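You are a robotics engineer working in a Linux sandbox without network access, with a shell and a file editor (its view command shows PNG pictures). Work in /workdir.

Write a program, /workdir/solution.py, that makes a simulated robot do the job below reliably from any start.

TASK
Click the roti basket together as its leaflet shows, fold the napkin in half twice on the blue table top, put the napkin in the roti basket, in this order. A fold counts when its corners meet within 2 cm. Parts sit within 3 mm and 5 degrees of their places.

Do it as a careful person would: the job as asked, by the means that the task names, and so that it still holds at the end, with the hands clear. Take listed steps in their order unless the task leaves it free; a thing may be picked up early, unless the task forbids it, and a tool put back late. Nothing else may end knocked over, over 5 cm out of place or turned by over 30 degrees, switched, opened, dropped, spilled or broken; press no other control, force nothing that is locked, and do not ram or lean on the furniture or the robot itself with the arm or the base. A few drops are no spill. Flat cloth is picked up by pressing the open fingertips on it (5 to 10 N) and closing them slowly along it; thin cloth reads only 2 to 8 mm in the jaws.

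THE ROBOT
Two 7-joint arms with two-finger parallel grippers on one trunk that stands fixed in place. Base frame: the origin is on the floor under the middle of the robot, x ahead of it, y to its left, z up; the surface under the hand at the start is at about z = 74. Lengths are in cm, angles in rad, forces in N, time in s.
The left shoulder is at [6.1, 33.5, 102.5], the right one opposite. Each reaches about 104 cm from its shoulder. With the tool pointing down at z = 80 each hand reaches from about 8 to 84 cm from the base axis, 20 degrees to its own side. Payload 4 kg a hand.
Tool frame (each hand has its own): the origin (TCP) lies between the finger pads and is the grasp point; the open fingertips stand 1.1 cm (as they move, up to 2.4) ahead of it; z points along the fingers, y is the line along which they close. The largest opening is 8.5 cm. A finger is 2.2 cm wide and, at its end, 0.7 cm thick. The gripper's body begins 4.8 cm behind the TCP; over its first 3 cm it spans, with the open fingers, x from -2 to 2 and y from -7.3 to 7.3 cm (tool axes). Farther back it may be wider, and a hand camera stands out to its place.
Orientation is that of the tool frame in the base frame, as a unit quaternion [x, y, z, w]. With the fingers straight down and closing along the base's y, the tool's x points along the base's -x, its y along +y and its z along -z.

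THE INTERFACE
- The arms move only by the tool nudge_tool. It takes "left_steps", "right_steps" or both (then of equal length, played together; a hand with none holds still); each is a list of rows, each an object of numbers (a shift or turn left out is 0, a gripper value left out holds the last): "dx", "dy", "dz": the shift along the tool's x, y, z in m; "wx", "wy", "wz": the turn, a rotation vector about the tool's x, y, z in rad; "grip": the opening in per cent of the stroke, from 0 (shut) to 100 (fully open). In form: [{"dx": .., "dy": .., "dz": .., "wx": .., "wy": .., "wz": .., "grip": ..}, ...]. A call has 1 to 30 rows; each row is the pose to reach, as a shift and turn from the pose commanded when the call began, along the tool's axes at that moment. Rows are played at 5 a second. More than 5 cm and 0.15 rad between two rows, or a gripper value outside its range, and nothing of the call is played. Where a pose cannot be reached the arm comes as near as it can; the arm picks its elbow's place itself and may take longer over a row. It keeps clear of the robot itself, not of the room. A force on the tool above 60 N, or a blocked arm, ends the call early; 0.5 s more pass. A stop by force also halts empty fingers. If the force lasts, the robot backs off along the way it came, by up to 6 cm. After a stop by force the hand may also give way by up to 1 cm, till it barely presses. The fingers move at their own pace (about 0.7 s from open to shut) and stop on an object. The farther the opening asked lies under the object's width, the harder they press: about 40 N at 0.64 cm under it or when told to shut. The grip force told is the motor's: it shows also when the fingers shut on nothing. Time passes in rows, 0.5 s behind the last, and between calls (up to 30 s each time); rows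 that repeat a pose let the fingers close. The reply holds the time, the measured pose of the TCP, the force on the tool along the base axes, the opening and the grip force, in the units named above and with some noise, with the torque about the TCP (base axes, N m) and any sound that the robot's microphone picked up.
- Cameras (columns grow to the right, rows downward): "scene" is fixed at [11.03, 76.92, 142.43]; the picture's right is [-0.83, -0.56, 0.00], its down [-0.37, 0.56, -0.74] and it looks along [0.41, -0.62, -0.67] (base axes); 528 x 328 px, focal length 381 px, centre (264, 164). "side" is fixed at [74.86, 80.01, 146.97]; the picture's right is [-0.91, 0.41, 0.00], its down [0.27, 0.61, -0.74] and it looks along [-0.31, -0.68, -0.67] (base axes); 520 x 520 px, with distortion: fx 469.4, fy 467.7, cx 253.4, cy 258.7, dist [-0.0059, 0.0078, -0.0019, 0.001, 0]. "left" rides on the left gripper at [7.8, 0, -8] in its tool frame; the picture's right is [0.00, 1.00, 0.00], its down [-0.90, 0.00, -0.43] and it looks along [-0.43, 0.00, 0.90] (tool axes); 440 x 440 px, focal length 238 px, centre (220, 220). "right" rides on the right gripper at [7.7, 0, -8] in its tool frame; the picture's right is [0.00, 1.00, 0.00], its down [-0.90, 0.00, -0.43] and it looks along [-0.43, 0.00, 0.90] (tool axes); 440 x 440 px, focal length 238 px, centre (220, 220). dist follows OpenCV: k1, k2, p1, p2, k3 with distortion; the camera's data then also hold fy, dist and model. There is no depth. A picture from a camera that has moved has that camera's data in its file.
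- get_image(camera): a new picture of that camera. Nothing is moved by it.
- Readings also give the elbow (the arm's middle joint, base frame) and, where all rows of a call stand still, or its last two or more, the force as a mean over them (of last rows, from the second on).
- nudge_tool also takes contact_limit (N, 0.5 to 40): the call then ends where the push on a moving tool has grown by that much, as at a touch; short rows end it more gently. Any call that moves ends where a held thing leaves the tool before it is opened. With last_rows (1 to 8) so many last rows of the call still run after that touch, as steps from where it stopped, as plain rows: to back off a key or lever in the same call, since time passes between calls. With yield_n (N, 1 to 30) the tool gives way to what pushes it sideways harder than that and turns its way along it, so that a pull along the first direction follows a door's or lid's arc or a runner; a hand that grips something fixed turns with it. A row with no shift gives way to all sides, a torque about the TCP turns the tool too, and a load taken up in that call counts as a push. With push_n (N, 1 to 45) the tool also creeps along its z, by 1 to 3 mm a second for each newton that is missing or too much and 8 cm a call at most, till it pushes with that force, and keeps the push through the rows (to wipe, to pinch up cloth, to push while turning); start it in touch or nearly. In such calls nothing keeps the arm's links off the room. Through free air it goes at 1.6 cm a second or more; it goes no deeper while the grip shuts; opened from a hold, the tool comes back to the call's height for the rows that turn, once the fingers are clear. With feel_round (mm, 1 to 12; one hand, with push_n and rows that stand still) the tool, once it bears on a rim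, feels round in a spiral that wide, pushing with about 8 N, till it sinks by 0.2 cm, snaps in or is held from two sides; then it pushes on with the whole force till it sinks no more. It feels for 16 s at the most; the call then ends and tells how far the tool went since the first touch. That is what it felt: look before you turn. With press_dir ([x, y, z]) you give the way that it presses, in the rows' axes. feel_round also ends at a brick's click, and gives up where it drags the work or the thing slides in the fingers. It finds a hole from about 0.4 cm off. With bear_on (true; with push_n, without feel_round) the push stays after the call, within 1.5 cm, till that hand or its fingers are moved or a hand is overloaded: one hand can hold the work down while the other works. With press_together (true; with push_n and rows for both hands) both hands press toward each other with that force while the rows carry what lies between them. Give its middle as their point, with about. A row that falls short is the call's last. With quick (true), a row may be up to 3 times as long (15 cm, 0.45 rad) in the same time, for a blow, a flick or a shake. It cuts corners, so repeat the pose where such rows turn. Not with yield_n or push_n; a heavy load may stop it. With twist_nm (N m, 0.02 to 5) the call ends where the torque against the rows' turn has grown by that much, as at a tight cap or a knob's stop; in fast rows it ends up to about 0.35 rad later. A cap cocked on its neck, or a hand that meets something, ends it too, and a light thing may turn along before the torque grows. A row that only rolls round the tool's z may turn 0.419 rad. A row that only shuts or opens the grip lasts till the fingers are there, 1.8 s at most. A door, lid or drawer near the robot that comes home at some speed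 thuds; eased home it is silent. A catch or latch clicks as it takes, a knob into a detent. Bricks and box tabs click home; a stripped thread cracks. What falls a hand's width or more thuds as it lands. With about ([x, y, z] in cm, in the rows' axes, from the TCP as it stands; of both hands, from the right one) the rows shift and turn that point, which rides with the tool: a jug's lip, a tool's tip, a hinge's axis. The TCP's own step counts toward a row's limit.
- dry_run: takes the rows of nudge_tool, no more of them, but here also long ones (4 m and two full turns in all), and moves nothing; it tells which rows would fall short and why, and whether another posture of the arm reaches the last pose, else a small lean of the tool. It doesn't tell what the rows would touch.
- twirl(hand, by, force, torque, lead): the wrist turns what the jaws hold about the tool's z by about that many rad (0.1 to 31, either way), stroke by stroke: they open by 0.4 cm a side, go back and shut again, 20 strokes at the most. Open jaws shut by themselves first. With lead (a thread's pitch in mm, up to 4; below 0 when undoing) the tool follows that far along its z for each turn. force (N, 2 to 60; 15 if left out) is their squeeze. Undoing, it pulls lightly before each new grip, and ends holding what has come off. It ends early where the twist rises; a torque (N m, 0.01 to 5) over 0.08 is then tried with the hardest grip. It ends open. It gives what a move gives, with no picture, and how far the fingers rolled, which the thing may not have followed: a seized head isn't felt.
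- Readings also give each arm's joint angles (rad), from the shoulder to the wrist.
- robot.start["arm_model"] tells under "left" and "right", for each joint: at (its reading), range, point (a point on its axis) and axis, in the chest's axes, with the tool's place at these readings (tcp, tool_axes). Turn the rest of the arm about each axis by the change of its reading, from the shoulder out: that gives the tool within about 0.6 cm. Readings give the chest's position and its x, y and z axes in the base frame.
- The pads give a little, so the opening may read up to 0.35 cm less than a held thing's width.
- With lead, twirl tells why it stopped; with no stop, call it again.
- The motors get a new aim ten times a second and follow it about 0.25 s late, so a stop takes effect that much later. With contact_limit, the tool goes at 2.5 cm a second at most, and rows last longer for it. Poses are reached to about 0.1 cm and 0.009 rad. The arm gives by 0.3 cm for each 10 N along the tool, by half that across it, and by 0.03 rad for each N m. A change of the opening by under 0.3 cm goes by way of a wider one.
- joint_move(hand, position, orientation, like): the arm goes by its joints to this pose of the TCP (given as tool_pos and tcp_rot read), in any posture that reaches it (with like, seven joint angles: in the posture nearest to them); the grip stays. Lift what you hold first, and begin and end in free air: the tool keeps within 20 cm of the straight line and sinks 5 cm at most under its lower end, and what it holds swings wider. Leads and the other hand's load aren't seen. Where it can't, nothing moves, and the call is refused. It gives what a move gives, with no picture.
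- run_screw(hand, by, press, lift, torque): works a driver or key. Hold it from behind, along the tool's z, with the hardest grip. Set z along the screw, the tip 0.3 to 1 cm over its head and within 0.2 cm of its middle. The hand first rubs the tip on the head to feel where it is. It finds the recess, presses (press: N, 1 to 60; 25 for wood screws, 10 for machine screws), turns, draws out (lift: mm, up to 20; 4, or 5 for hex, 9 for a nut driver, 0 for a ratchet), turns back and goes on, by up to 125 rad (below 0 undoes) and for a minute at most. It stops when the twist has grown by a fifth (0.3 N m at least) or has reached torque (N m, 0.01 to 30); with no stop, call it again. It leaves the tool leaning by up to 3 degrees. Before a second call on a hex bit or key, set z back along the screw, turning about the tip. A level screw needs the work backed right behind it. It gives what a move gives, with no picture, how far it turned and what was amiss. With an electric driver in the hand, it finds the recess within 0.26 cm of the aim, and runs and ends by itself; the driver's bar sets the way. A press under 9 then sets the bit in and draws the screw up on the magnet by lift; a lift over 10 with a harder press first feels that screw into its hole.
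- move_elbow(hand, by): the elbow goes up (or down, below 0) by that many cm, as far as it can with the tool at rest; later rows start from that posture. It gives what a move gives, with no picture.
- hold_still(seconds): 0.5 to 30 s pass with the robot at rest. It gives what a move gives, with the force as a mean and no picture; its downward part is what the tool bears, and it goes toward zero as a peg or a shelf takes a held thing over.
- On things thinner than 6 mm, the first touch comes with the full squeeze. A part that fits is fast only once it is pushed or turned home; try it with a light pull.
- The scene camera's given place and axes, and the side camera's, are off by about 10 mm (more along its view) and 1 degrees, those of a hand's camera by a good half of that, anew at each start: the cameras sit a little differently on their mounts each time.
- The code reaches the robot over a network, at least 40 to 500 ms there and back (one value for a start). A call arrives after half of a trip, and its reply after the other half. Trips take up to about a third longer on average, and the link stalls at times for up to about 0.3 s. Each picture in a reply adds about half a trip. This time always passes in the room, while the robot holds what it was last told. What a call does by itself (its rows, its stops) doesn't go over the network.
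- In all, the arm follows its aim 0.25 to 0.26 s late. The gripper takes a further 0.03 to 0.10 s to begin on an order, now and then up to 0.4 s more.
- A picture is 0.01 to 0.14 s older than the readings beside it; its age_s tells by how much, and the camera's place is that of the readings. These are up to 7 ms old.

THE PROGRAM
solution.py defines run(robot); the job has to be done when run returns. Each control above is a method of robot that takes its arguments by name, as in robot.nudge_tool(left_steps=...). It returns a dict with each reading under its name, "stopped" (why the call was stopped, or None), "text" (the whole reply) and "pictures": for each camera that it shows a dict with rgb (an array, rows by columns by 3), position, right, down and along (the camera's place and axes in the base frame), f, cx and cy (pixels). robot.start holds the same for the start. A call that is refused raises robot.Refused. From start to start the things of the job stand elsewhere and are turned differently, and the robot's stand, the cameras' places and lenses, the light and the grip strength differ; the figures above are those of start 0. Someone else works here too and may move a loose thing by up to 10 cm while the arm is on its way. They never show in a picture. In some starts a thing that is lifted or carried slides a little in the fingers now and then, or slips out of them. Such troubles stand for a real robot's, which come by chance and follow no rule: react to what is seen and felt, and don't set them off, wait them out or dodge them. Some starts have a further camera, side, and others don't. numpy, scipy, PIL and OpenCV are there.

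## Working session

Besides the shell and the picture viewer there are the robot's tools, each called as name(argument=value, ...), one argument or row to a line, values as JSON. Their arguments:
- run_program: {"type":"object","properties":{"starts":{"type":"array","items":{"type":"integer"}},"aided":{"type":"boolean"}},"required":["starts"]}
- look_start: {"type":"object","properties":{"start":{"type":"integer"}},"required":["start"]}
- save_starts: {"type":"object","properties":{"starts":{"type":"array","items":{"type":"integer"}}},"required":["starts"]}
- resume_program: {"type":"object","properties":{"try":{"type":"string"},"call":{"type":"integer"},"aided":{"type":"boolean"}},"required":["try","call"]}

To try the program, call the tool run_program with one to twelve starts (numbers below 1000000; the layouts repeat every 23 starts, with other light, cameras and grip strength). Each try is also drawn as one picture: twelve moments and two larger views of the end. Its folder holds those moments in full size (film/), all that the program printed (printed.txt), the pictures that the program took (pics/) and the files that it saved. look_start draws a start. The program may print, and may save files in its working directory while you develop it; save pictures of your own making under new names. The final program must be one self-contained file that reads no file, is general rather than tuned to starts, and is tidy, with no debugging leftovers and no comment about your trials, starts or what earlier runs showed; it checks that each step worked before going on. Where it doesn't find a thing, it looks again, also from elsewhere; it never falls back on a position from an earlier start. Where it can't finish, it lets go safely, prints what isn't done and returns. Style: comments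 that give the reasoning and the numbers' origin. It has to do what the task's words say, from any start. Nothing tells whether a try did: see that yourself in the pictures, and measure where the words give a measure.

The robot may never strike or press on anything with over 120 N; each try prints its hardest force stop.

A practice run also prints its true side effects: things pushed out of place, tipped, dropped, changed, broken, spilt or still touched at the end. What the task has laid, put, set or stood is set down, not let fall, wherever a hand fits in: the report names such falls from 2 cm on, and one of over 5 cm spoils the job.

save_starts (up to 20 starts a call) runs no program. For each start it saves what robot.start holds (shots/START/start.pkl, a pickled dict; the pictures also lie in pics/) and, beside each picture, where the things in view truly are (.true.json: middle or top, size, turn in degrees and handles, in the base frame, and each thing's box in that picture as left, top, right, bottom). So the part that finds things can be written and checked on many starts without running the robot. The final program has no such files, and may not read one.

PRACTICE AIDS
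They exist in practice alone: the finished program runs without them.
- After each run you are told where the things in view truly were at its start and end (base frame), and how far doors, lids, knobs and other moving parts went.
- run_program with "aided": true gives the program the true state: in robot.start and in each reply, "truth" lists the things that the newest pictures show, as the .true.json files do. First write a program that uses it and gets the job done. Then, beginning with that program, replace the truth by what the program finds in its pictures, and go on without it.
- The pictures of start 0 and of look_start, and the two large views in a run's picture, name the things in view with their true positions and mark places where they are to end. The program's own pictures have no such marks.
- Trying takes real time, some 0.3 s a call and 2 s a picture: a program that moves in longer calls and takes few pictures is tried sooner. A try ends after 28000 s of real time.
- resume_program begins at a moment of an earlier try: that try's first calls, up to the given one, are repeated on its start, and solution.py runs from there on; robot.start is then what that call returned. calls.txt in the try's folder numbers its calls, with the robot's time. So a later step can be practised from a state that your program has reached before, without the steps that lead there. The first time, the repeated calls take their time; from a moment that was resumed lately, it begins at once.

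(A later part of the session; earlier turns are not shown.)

```bash
cd /workdir; cat tr.py; cat l7.py; cat lab.py; cat m1.py; cat dev2.py; cat p6_main.py
```

```text
def trace(F,tag):
    r=F.arms.robot.get_image(camera='left'); D.n+=1; cv2.imwrite(f"{D.n:03d}_tr.png",r['pictures']['left']['rgb'][...,::-1])
    t=([t for t in r['truth'] if t['name']=='napkin'] or [truth_nap(F)])[0]; c=np.array(t['own_corners']); tip=F.arms.pose('right').point([0,0,TIP]); r=unit((c.mean(0)-tip)*[1,1,0]); tg=np.cross(UP,r); e=c[1:]-c[0]
    print(f"TR {tag:>6} max {max(np.linalg.norm(a-b) for a in c for b in c):.1f} t",(e@tg).round(1),'r',(e@r).round(1),'z',(c[:,2]-74).round(1),'az',round(azimuth(r)),f"L {np.linalg.norm(c[0]-tip):.1f}")
def transfer(F,V):
    scene,arms,hand,g=F.scene,F.arms,'right',V.get; print('VAR',V); state(F,'flat')
    scene.locate(scene.hide_seated(scene.look_down(hand,scene.basket.p,30)),BASKET,scene.basket)
    F.retried(F.scoop)
    start=at_height(arms.pose(hand).point([0,0,TIP]),TABLE); first,last=45,90+g('skew',20)+wrap(scene.basket.yaw,180); H=g('H',12.5); back=g('back',0); end=g('end',-7.5); roll=g('roll',0)
    arms.travel('left',Pose(start+[-2,24,20],down(-85,70)),STROKE)
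    tool=lambda p,z,trail=last,lean=0,roll=0:tips_at(p+z*UP,turn(heading(trail),roll)@down(trail-90,lean,trail))
    before=lambda cm:at_height(scene.basket.p,TABLE)+cm*heading(last)+g('side',-0.5)*heading(last-90)
    arms.go(hand,tool(start-DIAGONAL,2.5,first,10),tool((start+before(18))/2,min(8,H-1.5),(first+2*last)/3,5+back/2,roll/2),tool(before(18),min(H,12),last,back,roll),step=1.2); trace(F,'18')
    zs=lambda s:np.interp(s,[end,end+3.5,g('s1',4),14,18],[3.7,6.3,H,H,min(H,12)])
    for ss in ((14,11),(6,),(4,2,0),(-2,end+3.5),(end,)):
        arms.go(hand,*[tool(before(s),zs(s),last,back,roll*np.interp(s,[end,2],[0,1])) for s in ss],step=g('step',1.1)); trace(F,f'{ss[-1]:.0f}')
    P=arms.pose(hand); arms.play({hand:[P]*2},grip=2.5); arms.go(hand,P.backed(3),tool(before(-3),16),step=1)
    state(F,'end'); scene.look_down(hand,scene.basket.p,30)
def pipeline(robot,last):
    start_log(); scene=Scene(Arms(robot)); A,F=Assembly(scene),Folding(scene)
    for st in (scene.first_look,lambda:A.install(GRIDS),lambda:A.install(TRIMS),lambda:A.move_basket(places(scene)[1]),lambda:A.install(HANDLES),lambda:(F.fold(places(scene)[0]),last(F))):
        try: st()
        except Exception as e:
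            traceback.print_exc(file=sys.stdout); print('FAIL',e)
            try: withdraw(scene)
            except Exception: traceback.print_exc(file=sys.stdout)
    withdraw(scene); final(scene); print('DONE',scene.arms.reply['t'])
def final(scene):
    T={}
    for cam in('scene','left','right'):
        r=scene.arms.robot.get_image(camera=cam)
        for t in r.get('truth') or []:
            if 'centre' in t: T[t['name'],tuple(t['centre'])]=t
    B=[t for t in T.values() if t['name']=='roti basket']
    for part in(GRIDS,TRIMS,HANDLES):
        for t in T.values():
            if B and t['name']==NAME[part.shape.name]:
                e=min(((tpose(B[0])@seat).inverse()@tpose(t) for seat in part.seats),key=lambda e:np.linalg.norm(e.p)); print('FINAL',part.shape.name,e.p,round(wrap(e.yaw,180)),t['tilt'])
STARTS=[14,8,11,12,16,15,6,22,7,20,3,9]
VARS=[dict(H=9.5,skew=-25),dict(H=12.5,skew=-25),dict(H=11,skew=-35),dict(H=11,skew=-15)]*3
def run(robot): pipeline(robot,lambda F:transfer(F,VARS[STARTS.index(D.start)]))
LAY=[0,2,4,5,7,8,11,12,14,15,16,19]
def truth_nap(s):
    r=s.arms.robot.get_image(camera='scene'); t=[t for t in r['truth'] if t['name']=='napkin']
    if not t: r=s.arms.robot.get_image(camera='right'); t=[t for t in r['truth'] if t['name']=='napkin']
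    D.pic=r; return t[0]
def state(s,tag,pic=False):
    t=truth_nap(s); c=np.array(t['own_corners']); K=np.array(t['corners']); r=unit((c.mean(0)-K.mean(0))*[1,1,0]); tg=np.cross(UP,r); e=(c[1:]-c[0])
    if pic: D.n+=1; cv2.imwrite(f"{D.n:03d}_{tag}.png",list(D.pic['pictures'].values())[0]['rgb'][...,::-1])
    d=max(np.linalg.norm(a-b) for a in c for b in c)
    print(f"ST {tag:6s} max {d:.1f} t",(e@tg).round(1),'r',(e@r).round(1),'z',(c[:,2]-74).round(1),'top',t.get('top_z'),'op',s.arms.opening('right'),'dir',round(azimuth(r)),'mid',K.mean(0)[:2].round(1)); return c,K
def lab_fold(robot):
    start_log(); scene=Scene(Arms(robot)); F=Folding(scene); a=scene.arms
    for hand,y in zip(HANDS,(28,-28)): a.unwind(hand,Pose([40,y,112],down(0,25)))
    scene.near_edge,scene.right_end=table_bounds([scene.look(h) for h in HANDS]); scene.survey({NAPKIN:1}); scene.calibrate('right')
    m=scene.loose[NAPKIN][0].p; crease=np.array([max(m[0]-14,scene.near_edge+6),max(m[1],-4),74.])
    F.fold(crease); return scene,F,a,crease
def resume(robot):
    import glob,fcntl
    start_log()
    with open(f'/workdir/q{D.start}.txt','r+') as f:
        fcntl.flock(f,fcntl.LOCK_EX); L=f.read().splitlines(); f.seek(0); f.truncate(); f.write(''.join(l+'\n' for l in L[1:]))
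    V=eval(L[0]); print('VAR',V)
    recs=[pickle.load(open(f,'rb')) for f in sorted(glob.glob(f"/workdir/runs/{V['run']:03d}_start{D.start}/*.pkl"))]
    st=pickle.load(open(f'/workdir/shots/{D.start%23}/start.pkl','rb')); r=robot.nudge_tool(right_steps=[{}])
    class R: pass
    p=R(); p.start=st; a=Arms(p); a.robot=robot; a.reply=r; a.aim={h:a.pose(h) for h in HANDS}
    d=[x for x in recs if x['last']['t']>=r['t']-2][0]; s=Scene(a); SH={x.name:x for x in s.loose}; s.near_edge,s.right_end=d['bounds']
    for n,v in d['loose'].items(): s.loose[SH[n]]=[Pose(*x) for x in v]
    s.seated=[(SH[n],Pose(*x)) for n,x in d['seated']]
    for x in recs: s.mount[x['cam']]=Pose(*x['mount'])
    return s,Folding(s),a,V
def final(scene):
    T={}
    for cam in('scene','left','right'):
        r=scene.arms.robot.get_image(camera=cam)
        for t in r.get('truth') or []:
            if 'centre' in t: T[t['name'],tuple(t['centre'])]=t
    B=[t for t in T.values() if t['name']=='roti basket']
    for part in(GRIDS,TRIMS,HANDLES):
        for t in T.values():
            if B and t['name']==NAME[part.shape.name]:
                e=min(((tpose(B[0])@seat).inverse()@tpose(t) for seat in part.seats),key=lambda e:np.linalg.norm(e.p)); print('FINAL',part.shape.name,e.p,round(wrap(e.yaw,180)),t['tilt'])
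def run(robot):
    start_log(); scene=Scene(Arms(robot)); A,F=Assembly(scene),Folding(scene)
    for st in (scene.first_look,lambda:A.install(GRIDS),lambda:A.install(TRIMS),lambda:A.move_basket(places(scene)[1]),lambda:A.install(HANDLES),lambda:(F.fold(places(scene)[0]),F.put_in())):
        try: st()
        except Exception as e:
            traceback.print_exc(file=sys.stdout); print('FAIL',e)
            try: withdraw(scene)
            except Exception: traceback.print_exc(file=sys.stdout)
    withdraw(scene); nap(F,'end'); final(scene); print('DONE',scene.arms.reply['t'])


# ---- dev hooks
import os,sys,pickle,traceback,time
np.set_printoptions(precision=2,suppress=True,linewidth=200)
class D: n=0; fits=[]; truth=[]; rec=None; out=sys.stdout; all={}
NAME={'basket':'roti basket','grid':'steam grid','trim':'rim trim','handle':'basket handle'}
def tpose(t):
    n=t['name']; x,y,z=t['centre']
    dy,dz={'steam grid':(90,-0.05),'rim trim':(0,0.65),'basket handle':(90,2.05),'roti basket':(0,-2.25)}[n]
    return flat(x,y,t['yaw']+dy,z+dz)
def terr(shape,P):
    T=[t for t in D.truth if t['name']==NAME.get(shape.name) and 'centre' in t]
    if not T: return 'no truth'
    t=min(T,key=lambda t:np.linalg.norm(tpose(t).p-P.p)); e=tpose(t).inverse()@P
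    return f"err {e.p} {wrap(e.yaw,180):.1f} tilt {np.degrees(np.arccos(min(1,P.R[2,2]))):.1f}/{t['tilt']}"
def nums(P): return np.r_[P.p,np.degrees(Rotation.from_matrix(P.R).as_rotvec())]
def pp(P): return None if P is None else (P.p,P.R)
def save(**k):
    D.rec.update(k); pickle.dump(D.rec,open(D.rec['file'],'wb'))
def hook(cls,name):
    def deco(f):
        old=getattr(cls,name); setattr(cls,name,lambda s,*a,**k:f(old,s,*a,**k))
    return deco
@hook(Scene,'look')
def _(old,s,hand,tag=None):
    r=s.arms.robot.get_image(camera=hand); p=r['pictures'][hand]; D.n+=1; D.truth=r.get('truth') or []
    f=sys._getframe(2); f=f.f_back if f.f_code.co_name.startswith('<') else f
    tag=f"{D.n:03d}_{tag or f.f_code.co_name}_{hand[0]}"; cv2.imwrite(tag+'.png',p['rgb'][...,::-1])
    D.rec=dict(file=tag+'.pkl',cam=hand,pic=p,truth=D.truth,mount=pp(s.mount[hand]),last={k:v for k,v in s.arms.reply.items() if k not in('pictures','truth')},
        loose={sh.name:[pp(x) for x in v] for sh,v in s.loose.items()},seated=[(sh.name,pp(x)) for sh,x in s.seated],bounds=(s.near_edge,s.right_end)); save()
    for t in D.truth:
        if 'centre' in t and 'tilt' in t and t['name'].startswith(('roti basket l',)): D.all['leaf']=t
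    return View(p,s.mount[hand],s.arms.pose(hand),s.arms.opening(hand))
@hook(Arms,'nudge')
def _(old,s,**k):
    old(s,**k); r=s.reply; notes=[l[:140] for l in r['text'].split('\n') if 'reach' in l or 'heard' in l]
    if r['stopped'] or notes:
        h=[h for h in HANDS if h+'_steps' in k][0]
        print('    !',h[0],r['t'],np.array(r[h+'_tool_pos']),'F',r[h+'_wrist_force'],(r['stopped'] or '').replace('the force on the tool changed','')[:90],notes)
_fit=fit
def fit(view,shape,pose,freedom,axes=None,reaches=(8,4,2)):
    P,sup=_fit(view,shape,pose,freedom,axes,reaches); who=sys._getframe(1).f_code.co_name
    if who in('pick','confirm'):
        print(f"   {D.n:03d} {who} {shape.name} sup {sup:.2f} moved {np.linalg.norm(P.p-pose.p):.2f}",terr(shape,P)); save(**{'fit_'+shape.name:(pp(pose),pp(P),sup)})
    D.fits.append((P,sup))
    if who=='measure_held': D.sups.append(round(float(sup),2))
    return P,sup
@hook(Scene,'refine')
def _(old,s,view,shape,expected,start=None):
    D.fits=[]
    try: return old(s,view,shape,expected,start)
    finally:
        P,sup=max(D.fits,key=lambda f:f[1]); print(f"   {D.n:03d} refine {shape.name} sup {sup:.2f}/{D.fits[0][1]:.2f} moved {np.linalg.norm(P.p-expected.p):.2f}",terr(shape,P)); save(**{'fit_'+shape.name:(pp(start or expected),pp(P),sup)})
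@hook(Scene,'sightings')
def _(old,s,view,shape,middle,half,*a):
    f=old(s,view,shape,middle,half,*a)
    if half>12: print(f"   {D.n:03d} sight {shape.name}",[(round(float(a),2),p.p[:2].round(1).tolist(),round(float(p.yaw))) for a,p in f])
    return f
@hook(Scene,'calibrate')
def _(old,s,hand): old(s,hand); print('mount',hand,nums(s.mount[hand]),s.arms.reply['t'])
@hook(Assembly,'choose')
def _(old,s,part,seats):
    pose,p=old(s,part,seats); z=(pose@p.take).R[:,2]
    print(f"== {part.shape.name:6s} {p.hand:5s} t {s.arms.reply['t']:.0f} cost {p.cost:5.2f} at {pose.p[:2].round(1)} {pose.yaw:4.0f} lean x{np.degrees(np.arcsin(z[0])):3.0f} y{np.degrees(np.arcsin(z[1])):3.0f} cam {(pose@p.take).yaw:4.0f}->{(p.goal@p.hold).yaw:4.0f} to {p.goal.p.round(1)} {p.goal.yaw:4.0f} {'' if p.seat else 'STOP'}"); return pose,p
@hook(Assembly,'pick')
def _(old,s,part,pose,plan):
    try: return old(s,part,pose,plan)
    finally: print('   grip',s.arms.opening(plan.hand),s.arms.reply[plan.hand+'_grasp_force'])
@hook(Assembly,'measure_held')
def _(old,s,view,part,guesses,margin):
    D.sups=[]; h=old(s,view,part,guesses,margin)
    print(f"   {D.n:03d} held",D.sups,'change',nums(guesses[-1].inverse()@h),terr(part.shape,view.camera@h)); save(held=(part.shape.name,pp(guesses[-1]),pp(h))); return h
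def seat_err(s,hand,part,tool):
    s.scene.look(hand,'in'); B=[t for t in D.truth if t['name']=='roti basket' and 'centre' in t]; T=[t for t in D.truth if t['name']==NAME[part.shape.name]]
    if B and T:
        t=min(T,key=lambda t:np.linalg.norm(tpose(t).p-tool.p)); e=min(((tpose(B[0])@seat).inverse()@tpose(t) for seat in part.seats),key=lambda e:np.linalg.norm(e.p)); return f"true {e.p} {wrap(e.yaw,180):.0f} tilt {t['tilt']}"
    return ''
@hook(Assembly,'seat')
def _(old,s,hand,part,tool,over,out,attempt):
    a=s.arms; ok=(globals().get('SEAT') or (lambda o,*x:o(*x)))(old,s,hand,part,tool,over,out,attempt); F=a.reply[hand+'_wrist_force']
    print(f"RES {part.shape.name} #{attempt} {'OK' if ok else 'NO'} short {a.pose(hand).p[2]-tool.p[2]:.2f} F {F}",seat_err(s,hand,part,tool)); return ok
def nap(s,tag,cam='scene'):
    r=s.arms.robot.get_image(camera=cam); D.n+=1; cv2.imwrite(f"{D.n:03d}_{tag}.png",r['pictures'][cam]['rgb'][...,::-1])
    t=[t for t in r.get('truth') or [] if t['name']=='napkin']
    if t:
        c=np.array(t[0]['own_corners']); print('NAP',tag,s.arms.reply['t'],c.tolist(),'top',t[0].get('top_z'),'d',np.array([np.linalg.norm(c[i]-c[j]) for i,j in((0,3),(1,2),(0,1),(2,3),(0,2),(1,3))]),'op',[s.arms.opening(h) for h in HANDS]); return c
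@hook(Folding,'middle_line')
def _(old,s):
    m,l,r=old(s); c=np.array([t for t in D.truth if t['name']=='napkin'][0]['own_corners']) if D.truth else None
    print('== napkin',m,l,r,'' if c is None else f"err {m-c.mean(0)} {l-(c[0]+c[3])/2} {r-(c[1]+c[2])/2}"); return m,l,r
@hook(Folding,'pinch')
def _(old,s,tools,*a,**k):
    try: old(s,tools,*a,**k)
    finally: nap(s,'pinch')
@hook(Folding,'fold_once')
def _(old,s,*a): r=old(s,*a); nap(s,'fold1'); return r
@hook(Folding,'fold_again')
def _(old,s,*a): old(s,*a); nap(s,'fold2')
@hook(Folding,'carry')
def _(old,s,paths):
    try: old(s,paths)
    finally: nap(s,'carry')
def start_log():
    sys.stdout=open('log.txt','w',buffering=1); D.start=int(os.getcwd().split('start')[-1].split('_')[0])


# ----------------------------------------------------------------------- job

BASKET_YAW = 40


def places(scene):
    """Where the middle of the napkin's first crease is to lie: near the table's
    edge and clear of the holder. And the basket's place: beside the flat
    napkin, in line with the way that the folded one is drawn."""
    napkin = scene.loose[NAPKIN][0]
    x = max(39, scene.near_edge + 6.5)
    y = min(8 - 0.8 * (x - 39), scene.loose[HOLDER][0].p[1] - 19)
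    basket_y = min(y - 34, napkin.point(NAPKIN.box)[:, 1].min() - 16)
    return np.array([x, y, TABLE]), flat(x + 0.34 * (y - basket_y), basket_y, BASKET_YAW)


def withdraw(scene):
    """Sets down whatever the hands hold, and takes them clear."""
    arms = scene.arms
    for hand in HANDS:
        try:
            if 0.1 < arms.opening(hand) < 1.4:
                tool = arms.pose(hand)
                arms.move(hand, Pose(at_height(tool.p, TABLE + TIP), tool.R), step=0.4, contact_limit=2)
                arms.grip([hand], 2.5)
                arms.move(hand, arms.pose(hand).backed(5), step=1.5)
            if scene.right_end is not None:
                scene.park(hand)
        except (Trouble, arms.robot.Refused) as trouble:
            print(trouble)


def run(robot):
    scene = Scene(Arms(robot))
    assembly, folding = Assembly(scene), Folding(scene)
    steps = [("finding the things", scene.first_look),
             ("the grids", lambda: assembly.install(GRIDS)),
             ("the trims", lambda: assembly.install(TRIMS)),
             ("setting the basket ready", lambda: assembly.move_basket(places(scene)[1])),
             ("the handles", lambda: assembly.install(HANDLES)),
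             ("folding the napkin", lambda: folding.fold(places(scene)[0])),
             ("putting the napkin in the basket", folding.put_in)]
    try:
        while steps:
            steps[0][1]()
            steps.pop(0)
    except (Trouble, robot.Refused) as trouble:
        print(f"Stopped, as {trouble}. Not done: {', '.join(name for name, _ in steps)}.")
    withdraw(scene)
```

```bash
cd /workdir; cat p1_motion.py; cat p3_scene.py
```

```text
import itertools
from collections import namedtuple

import cv2
import numpy as np
from scipy.optimize import least_squares
from scipy.spatial.transform import Rotation

HANDS = ("left", "right")
UP = np.array([0.0, 0.0, 1.0])
TABLE = 74.0            # height of the table top, from the task sheet
TIP = 2.42              # nearly shut fingertips ahead of the TCP, by touch
STROKE = 8.53           # opening at grip 100
ROW_SHIFT = 4.5         # a row may shift 5 cm and turn 0.15 rad
ROW_TURN = 0.14
REACH = 72.0            # shoulder to wrist: 73.5 stretched, less a reserve
CAMERA = np.array([7.7, 0, -8])     # a hand's camera in the tool's frame,
SIGHT = np.array([-0.43, 0, 0.9])   # and the way it looks
CRUISE = 91.0           # the open fingers then clear the basket's handles


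class Trouble(Exception):
    """A step did not work."""


class Mishap(Trouble):
    """A thing is not where it was thought to be; a new look may mend that."""


# ------------------------------------------------------------------ geometry

def unit(v):
    return np.asarray(v, float) / np.linalg.norm(v)


def heading(degrees):
    a = np.radians(degrees)
    return np.array([np.cos(a), np.sin(a), 0.0])


def azimuth(v):
    return np.degrees(np.arctan2(v[1], v[0]))


def wrap(degrees, period=360.0):
    return (degrees + period / 2) % period - period / 2


def turn(axis, degrees):
    return Rotation.from_rotvec(unit(axis) * np.radians(degrees)).as_matrix()


def at_height(p, z):
    return np.array([p[0], p[1], z])


def down(side, lean=0.0, toward=None):
    """Tool axes with the fingers down and the camera on the azimuth `side`.

    The fingers then swing by `lean` degrees to the azimuth `toward`, which is
    the camera's side if left out."""
    x = heading(side)
    axes = np.column_stack([x, np.cross(-UP, x), -UP])
    way = x if toward is None else heading(toward)
    return turn(np.cross(way, UP), lean) @ axes


class Pose:
    """A place `p` and axes `R`; a @ b is b, given in a's frame."""

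    def __init__(self, p, R):
        self.p, self.R = np.array(p, float), np.array(R, float)

    def __matmul__(self, other):
        return Pose(self.point(other.p), self.R @ other.R)

    def point(self, local):
        return self.p + np.asarray(local, float) @ self.R.T

    def local(self, point):
        return (np.asarray(point, float) - self.p) @ self.R

    def inverse(self):
        return Pose(-self.p @ self.R, self.R.T)

    def shifted(self, by):
        return Pose(self.p + by, self.R)

    def backed(self, cm):
        return self.shifted(-cm * self.R[:, 2])

    @property
    def yaw(self):
        return azimuth(self.R[:, 0])


def flat(x, y, yaw, z=TABLE):
    return Pose([x, y, z], turn(UP, yaw))


def tip_ahead(opening):
    """The fingertips draw back as the fingers open (measured by touch)."""
    return np.interp(opening, [1.7, 3.0, 5.1, STROKE], [TIP, 2.35, 2.06, 1.08])


def tips_at(point, axes):
    return Pose(point, axes).backed(TIP)


def between(a, b, step=ROW_SHIFT, extra_turns=0, rows=1):
    """Poses on the straight way from a to b. The tool's z swings the short
    way; the roll about it can take whole turns more or less."""
    normal = np.cross(a.R[:, 2], b.R[:, 2])
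    sine = np.linalg.norm(normal)
    swing = normal / max(sine, 1e-9) * np.arctan2(sine, a.R[:, 2] @ b.R[:, 2])
    swung = Rotation.from_rotvec(swing).as_matrix() @ a.R
    roll = Rotation.from_matrix(swung.T @ b.R).as_rotvec()[2]
    roll += 2 * np.pi * extra_turns
    count = max(rows, np.linalg.norm(b.p - a.p) / step,
                np.hypot(np.linalg.norm(swing), roll) / ROW_TURN)
    count = int(np.ceil(count))
    return [Pose(a.p + (b.p - a.p) * f,
                 Rotation.from_rotvec(swing * f).as_matrix() @ a.R
                 @ Rotation.from_rotvec([0, 0, roll * f]).as_matrix())
            for f in np.arange(1, count + 1) / count]


# ---------------------------------------------------------------------- arms

class Arms:
    """Moves the hands to poses in the base frame."""

    def __init__(self, robot):
        self.robot = robot
        self.reply = robot.start
        self.snaps = 0      # how many times a part was heard to snap in
        self.aim = {hand: self.pose(hand) for hand in HANDS}
        self.shoulder, self.roll_sign = {}, {}
        for hand in HANDS:
            model = robot.start["arm_model"][hand]
            joint = np.array(model["point"])
            self.shoulder[hand] = joint[1] + robot.start["chest position"]
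            self.upper_arm = np.linalg.norm(joint[3] - joint[1])
            self.forearm = np.linalg.norm(joint[5] - joint[3])
            self.hand_length = np.linalg.norm(model["tcp"] - joint[5])
            # The right arm counts its last joint the other way round.
            self.roll_sign[hand] = np.sign(np.dot(model["axis"][6], -UP))

    def pose(self, hand):
        axes = Rotation.from_quat(self.reply[hand + "_tcp_rot"]).as_matrix()
        return Pose(self.reply[hand + "_tool_pos"], axes)

    def opening(self, hand):
        return self.reply[hand + "_opening"]

    def posture(self, hand, pose):
        """Shoulder-to-wrist distance, wrist bend and wrist roll (degrees) of
        the arm at this pose, with the elbow straight up."""
        wrist = pose.backed(self.hand_length).p
        span = np.linalg.norm(wrist - self.shoulder[hand])
        along = (wrist - self.shoulder[hand]) / span
        a, b = self.upper_arm, self.forearm
        d = np.clip(span, a - b + 0.1, a + b - 0.1)
        foot = (a * a - b * b + d * d) / (2 * d)
        rise = unit(UP - along * along[2]) * np.sqrt(a * a - foot * foot)
        fore = unit((d - foot) * along - rise) @ pose.R
        return span, np.degrees(np.arccos(fore[2])), -azimuth(fore)

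    def strain(self, hand, pose):
        """Near 0 for an easy pose, over 1 for one at the arm's limits."""
        span, bend, roll = self.posture(hand, pose)
        # The elbow folds to 24 cm, the wrist bends 117 and rolls 175 degrees;
        # past 150 the arm swings its elbow far out to spare the wrist.
        # A nearly straight wrist has to spin fast for a small move.
        return max((span - REACH + 6) / 6, (31 - span) / 5, (bend - 102) / 12,
                   (25 - bend) / 18, (abs(roll) - 110) / 45, 0.0)

    def unwind(self, hand, pose):
        """Goes by the joints to a pose in free air, ending elbow up."""
        span, bend, roll = self.posture(hand, pose)
        way = azimuth(pose.backed(self.hand_length).p - self.shoulder[hand])
        sign = self.roll_sign[hand]
        like = np.radians([-sign * way, 35, 0, 75, 0, bend, sign * roll])
        self.reply = self.robot.joint_move(
            hand=hand, position=pose.p.tolist(), like=like.tolist(),
            orientation=Rotation.from_matrix(pose.R).as_quat().tolist())
        self.aim[hand] = self.pose(hand)

    def route(self, hand, goals, step=ROW_SHIFT):
        """Poses through the goals, rolling the way that the wrist can go."""
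        here = self.pose(hand)
        joint = self.reply[hand + "_joint angles"][6] * self.roll_sign[hand]
        roll = np.degrees(joint)
        roll += wrap(self.posture(hand, here)[2] - roll)
        poses = []
        for goal in goals:
            for pose in between(here, goal):
                roll += wrap(self.posture(hand, pose)[2] - roll)
            # A little overwinding is better than a whole turn on a short way.
            turns = -round(roll / 360) if abs(roll) > 190 else 0
            poses += between(here, goal, step, turns)
            here, roll = goal, roll + 360 * turns
        return poses

    def nudge(self, **arguments):
        self.reply = self.robot.nudge_tool(**arguments)
        self.aim = {hand: self.pose(hand) for hand in HANDS}
        self.snaps += any("heard" in line and "snap" in line
                          for line in self.reply["text"].splitlines())

    def play(self, paths, grip=None, **options):
        """Runs the hands through lists of poses of equal length. Returns
        whether they got to the end."""
        count = len(next(iter(paths.values())))
        done = 0
        while done < count:
            # 21 rows turn less than half a turn, so no rotation vector flips.
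            batch = min(21, count - done)
            starts = {hand: self.aim[hand] for hand in paths}
            lead = max(len(between(starts[h], paths[h][done])) for h in paths)
            if lead > 1:
                batch = 1
            steps, ends = {}, {}
            for hand, start in starts.items():
                poses = between(start, paths[hand][done], rows=lead)
                poses = (poses + paths[hand][done + 1:done + batch])[:21]
                steps[hand + "_steps"] = [self.row(start, pose, grip)
                                          for pose in poses]
                ends[hand] = poses[-1]
            self.nudge(**steps, **options)
            if self.reply["stopped"] or "out of reach" in self.reply["text"]:
                return False
            # Rows count from the commanded pose, which each move misses anew
            # by about 0.05 cm. So the readings correct it only by a quarter.
            for hand, end in ends.items():
                told = self.pose(hand)
                if np.linalg.norm(told.p - end.p) < 0.25 and "push_n" not in options:
                    self.aim[hand] = between(end, told, rows=4)[0]
            done += batch if lead <= 21 else 0
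        return True

    @staticmethod
    def row(start, pose, grip):
        step = start.inverse() @ pose
        numbers = [*step.p / 100, *Rotation.from_matrix(step.R).as_rotvec()]
        row = dict(zip(("dx", "dy", "dz", "wx", "wy", "wz"), map(float, numbers)))
        if grip is not None:
            row["grip"] = float(min(100, 100 * grip / STROKE))
        return row

    def move(self, hand, *goals, step=ROW_SHIFT, **options):
        return self.play({hand: self.route(hand, goals, step)}, **options)

    def move_both(self, goals, step=ROW_SHIFT, **options):
        """Straight to the goals, all hands in the same time."""
        rows = max(len(between(self.pose(h), g, step)) for h, g in goals.items())
        return self.play({h: between(self.pose(h), g, step, rows=rows)
                          for h, g in goals.items()}, **options)

    def grip(self, hands, opening):
        row = {"grip": float(min(100, 100 * opening / STROKE))}
        aim = self.aim
        self.nudge(**{hand + "_steps": [row] for hand in hands})
        if not self.reply["stopped"]:
            self.aim = aim

    def go(self, hand, *goals, **options):
        """A move through free air, which has to succeed."""
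        if not self.move(hand, *goals, **options):
            self.fail(hand)

    def fail(self, hand):
        why = self.reply["stopped"] or "the pose is out of reach"
        if "left the tool" in why:
            raise Mishap("it slipped out of the fingers")
        raise Trouble(f"the {hand} hand did not get there: {why}")

    def travel(self, hand, goal, grip=None):
        """To a pose by way of the air above the things. The hand backs along
        its fingers, or rises and rights itself if that is easier on the arm."""
        def raised(pose):
            if pose.p[2] >= CRUISE:
                return pose
            return min(pose.backed((pose.p[2] - CRUISE) / pose.R[2, 2]),
                       Pose(at_height(pose.p, CRUISE), down(pose.yaw)),
                       key=lambda way: max(0.85, self.strain(hand, way)))

        there = self.move(hand, raised(self.pose(hand)), raised(goal), goal, grip=grip)
        if self.reply["stopped"]:
            self.fail(hand)
        # The arm may have drifted into a posture that doesn't reach the goal,
        # or flipped its shoulder over, whose first joint then soon runs out.
        if not there or self.reply[hand + "_joint angles"][1] < -0.4:
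            self.go(hand, raised(self.pose(hand)))
            self.unwind(hand, raised(goal).backed(5))
            self.go(hand, goal, grip=grip)


# --------------------------------------------------------------------- scene

# How far a thing that stands on the table may be off its presumed pose.
STANDING = np.array([1, 1, 0.05, 0.12, 0.12, 5])
CROSS = [(0, 0), (-1, 0), (1, 0), (0, -1), (0, 1)]

# Places to look from: hand, x from the table's near edge, y from the robot's
# middle, height, and the tool's heading and lean. A lean of 25 degrees points
# the camera straight down.
LOOKOUTS = [("right", 9, -28, 112, 0, 32), ("left", 9, 22, 112, 0, 32),
            ("right", -2, -36, 108, 0, 24), ("left", -2, 36, 108, 0, 24),
            ("right", 24, -38, 102, -10, 35), ("left", 18, 40, 102, 10, 32),
            ("right", 18, -12, 104, 10, 32), ("right", 10, -46, 102, -20, 28)]


def aligned(pose, like):
    """Basket and parts look the same after half a turn."""
    return pose @ flat(0, 0, 180, 0) if pose.R[:, 0] @ like.R[:, 0] < 0 else pose


def distance(a, b):
    return np.linalg.norm((a.p - b.p)[:2])


def overlap(shape, pose, other_shape, other_pose, margin=0.0):
    """The area that two things share on the table, the first one widened."""
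    def outline(shape, pose, margin):
        corners = shape.box[[0, 2, 6, 4]]
        return pose.point(corners + margin * np.sign(corners))[:, :2].astype(np.float32)

    return cv2.intersectConvexConvex(outline(shape, pose, margin),
                                     outline(other_shape, other_pose, 0))[0]


def gripper(opening):
    """Points on the fingers, and on the camera and the box opposite it."""
    backs, gap = np.arange(0, 11.0), opening / 2
    widths = np.interp(backs, (0, 3.7, 4.9, 8.6), (gap + 0.7, gap + 1.2, gap + 3.2, 6.6))
    sides = [spread((-1.2, 1.2), (-y, y), TIP - back) for back, y in zip(backs, widths)]
    housing = [spread((-5.9, 0, 5, 10.1), (-4.5, 0, 4.5), -back) for back in (7.5, 13)]
    return np.vstack(sides + housing)


class Scene:
    """Where the things are, as last seen."""

    def __init__(self, arms):
        self.arms = arms
        self.mount = dict.fromkeys(HANDS, small_pose(np.zeros(6)))
        self.near_edge = self.right_end = None
        self.loose = {shape: [] for shape in
                      (BASKET, GRID, TRIM, HANDLE, HOLDER, NAPKIN, LEAFLET)}
        self.seated = []    # (shape, pose in the basket's frame)

    @property
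    def basket(self):
        return self.loose[BASKET][0]

    def look(self, hand):
        picture = self.arms.robot.get_image(camera=hand)["pictures"][hand]
        return View(picture, self.mount[hand], self.arms.pose(hand), self.arms.opening(hand))

    def park(self, hand):
        """Clear of the other hand's work and of the room's wall, which is just
        past the table's right end. The wrist stays well ahead: with the upper
        arm upright, the shoulder can flip over."""
        rest = Pose([42, 54, 105], down(30))
        if hand == "right":
            rest = Pose([28, max(self.right_end + 17, -52), 107], down(0, -25))
        if np.linalg.norm(self.arms.pose(hand).p - rest.p) > 2:
            self.arms.travel(hand, rest, grip=STROKE)

    def clear_way_for(self, hand):
        self.park(HANDS[1 - HANDS.index(hand)])

    def look_down(self, hand, point, height):
        """A view from straight above the point, which shows well over the fingers."""
        axes = down(0, 8)
        self.clear_way_for(hand)
        self.arms.travel(hand, Pose(point + height * UP - axes @ CAMERA, axes), STROKE)
        return self.look(hand)

    def sightings(self, view, shape, middle, half, share=1.0):
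        """Poses of loose things of this shape in the view, with their scores.
        `share` of such a thing has to show."""
        found, least = [], share * shape.sure[0]
        for score, pose in search(view, shape, middle, half, count=3) if shape.marks else ():
            support = 0.0
            if score >= least and shape.bodies:
                pose, support = fit(view, shape, pose, STANDING)
            if score >= least and support >= shape.sure[1] and self.on_table(view, shape, pose):
                found.append((score + support, pose))
        return found

    def on_table(self, view, shape, pose):
        """What is in the basket or printed on the leaflet is no loose thing."""
        x, y, _ = pose.p
        front = 30 if shape is LEAFLET else 0   # the leaflet stands behind the work
        if not (front < x - self.near_edge < 68 and 0 < y - self.right_end < 125):
            return False
        sight = pose.p + np.outer(np.linspace(0, 1, 40), view.camera.p - pose.p)
        skip = [s for s in self.loose if s is shape or s not in (BASKET, LEAFLET)]
        return self.clearance(sight, skip) > 0

    def survey(self, wanted):
        """Looks from one place after another till it has found as many things
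        of each shape as `wanted` says."""
        found = {shape: [] for shape in wanted}
        for number, (hand, x, y, z, side, lean) in enumerate(LOOKOUTS):
            self.clear_way_for(hand)
            # Nearer than 44 cm the upper arm would lean back and could swing
            # into the wall; the hand then stays ahead and looks back.
            ahead = max(0, 44 - self.near_edge - x)
            place = [self.near_edge + x + ahead, max(y, self.right_end + 16), z]
            self.arms.travel(hand, Pose(place, down(side, lean - 1.2 * ahead)), STROKE)
            view = self.look(hand)
            middle = view.cast(view.centre - (0, 50), TABLE)
            for shape, count in wanted.items():
                found[shape] += self.sightings(view, shape, middle, 38)
                poses = []
                for _, pose in sorted(found[shape], key=lambda f: -f[0]):
                    if all(overlap(shape, pose, shape, other, 0.5) < 3 for other in poses):
                        poses.append(pose)
                found[shape] = [f for f in found[shape] if f[1] in poses]
                like = (self.loose[shape] + poses)[:1]
                if poses:
                    self.loose[shape] = [aligned(pose, *like) for pose in poses[:count]]
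            # A leaflet that the first looks miss is far from the work.
            missing = [shape.name for shape, count in wanted.items()
                       if len(found[shape]) < count and (shape is not LEAFLET or number < 1)]
            if not missing:
                return
        raise Trouble("not found: " + ", ".join(missing))

    def first_look(self):
        """Finds the table and the napkin, calibrates both hand cameras on the
        napkin, and then finds all other things."""
        for hand, y in zip(HANDS, (28, -28)):
            self.arms.unwind(hand, Pose([40, y, 112], down(0, 25)))
        self.near_edge, self.right_end = table_bounds([self.look(hand) for hand in HANDS])
        self.survey({NAPKIN: 1})
        for hand in HANDS:
            self.calibrate(hand)
        self.survey({LEAFLET: 1, BASKET: 1, NAPKIN: 1, HOLDER: 1, GRID: 2, TRIM: 2})
        self.loose[HANDLE] = [self.loose[HOLDER][0] @ flat(0, y, 0, HANDLE.rest - HOLDER.rest)
                              for y in (-3.5, 3.5)]

    def calibrate(self, hand):
        arms, own = self.arms, 1 if hand == "left" else -1
        self.clear_way_for(hand)
        for shift in (0, -4):
            middle, views = self.loose[NAPKIN][0].p, []
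            for side, lean, away in ((0, 15, 36), (-90, 25, 24), (-40, 0, 22),
                                     (20, -10, 22), (90, 0, 24)):
                axes = down(own * side, lean)
                back = axes @ (CAMERA + away * SIGHT)
                options = [Pose(middle - back + (shift - 3, own * y, 0), axes)
                           for y in range(4, 17, 3)]
                goal = min(options, key=lambda pose: max(arms.strain(hand, pose), 0.8))
                (arms.go if views else arms.travel)(hand, goal, grip=STROKE)
                views.append(self.look(hand))
            mount = fit_mount(views, middle)
            if mount:
                self.mount[hand] = mount
                return
            self.survey({NAPKIN: 1})
        raise Trouble(f"the {hand} hand's camera could not be calibrated")

    def confirm(self, view, shape, expected):
        """Checks a thing that has just been measured; what is left to correct is
        the error of one short move of the arm."""
        pose, support = fit(view, shape, expected, [0.05, 0.05, 0.02, 0.05, 0.05, 0.25], reaches=(4, 2))
        if support < 0.6 * shape.sure[1]:
            raise Mishap(f"a {shape.name} is not where it was")
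        return pose

    def refine(self, view, shape, expected, start=None):
        """Measures a loose thing where it is expected, and notes its pose. From
        near by, a few mm put its edges out of a fit's reach; so there are five."""
        start = start or expected
        start = flat(*start.p[:2], start.yaw, TABLE + shape.rest)
        pose, support = max((fit(view, shape, start @ flat(x, y, 0, 0), STANDING)
                             for x, y in 0.45 * np.array(CROSS)), key=lambda f: f[1])
        # A grid that is one row of holes off fits half, and so does a trim
        # that is shifted along itself.
        if support < (0.55 if shape in (GRID, TRIM) else shape.sure[1]):
            raise Mishap(f"a {shape.name} is not where it was")
        self.loose[shape] = [pose] + [p for p in self.loose[shape] if p is not expected]
        return pose

    def locate(self, view, shape, expected):
        """The same for a thing that somebody may have moved by up to 10 cm."""
        others = [pose for pose in self.loose[shape] if pose is not expected]
        found = self.sightings(view, shape, expected.p, 11, 0.6 if shape is BASKET else 1)
        found = [(score, pose) for score, pose in found
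                 if all(distance(pose, other) > 3 for other in others)]
        pose = max(found, key=lambda f: f[0], default=(0, expected))[1]
        return self.refine(view, shape, expected, aligned(pose, expected))

    def hide_seated(self, view):
        """Seated trims and handles cover edges of the basket."""
        for shape, seat in self.seated:
            if shape is not GRID:
                view.hide(shape.bodies, self.basket @ seat)
        return view

    def things(self):
        for shape, poses in self.loose.items():
            yield from ((shape, pose) for pose in poses)
        yield from ((shape, self.basket @ seat) for shape, seat in self.seated)

    def clearance(self, points, skip=()):
        """The least gap from the points to the room's wall and to the things,
        but for the shapes and poses in `skip`."""
        gap = points[:, 1].min() - self.right_end
        for shape, pose in self.things():
            if shape is NAPKIN or shape in skip or pose in skip:
                continue
            x, y, z = pose.local(points).T
            across = 0.81 * y + 0.59 * z if shape is LEAFLET else abs(y) - shape.half[1]
            gap = min(gap, np.max([abs(x) - shape.half[0], across, z - shape.top], 0).min())
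        return gap
```

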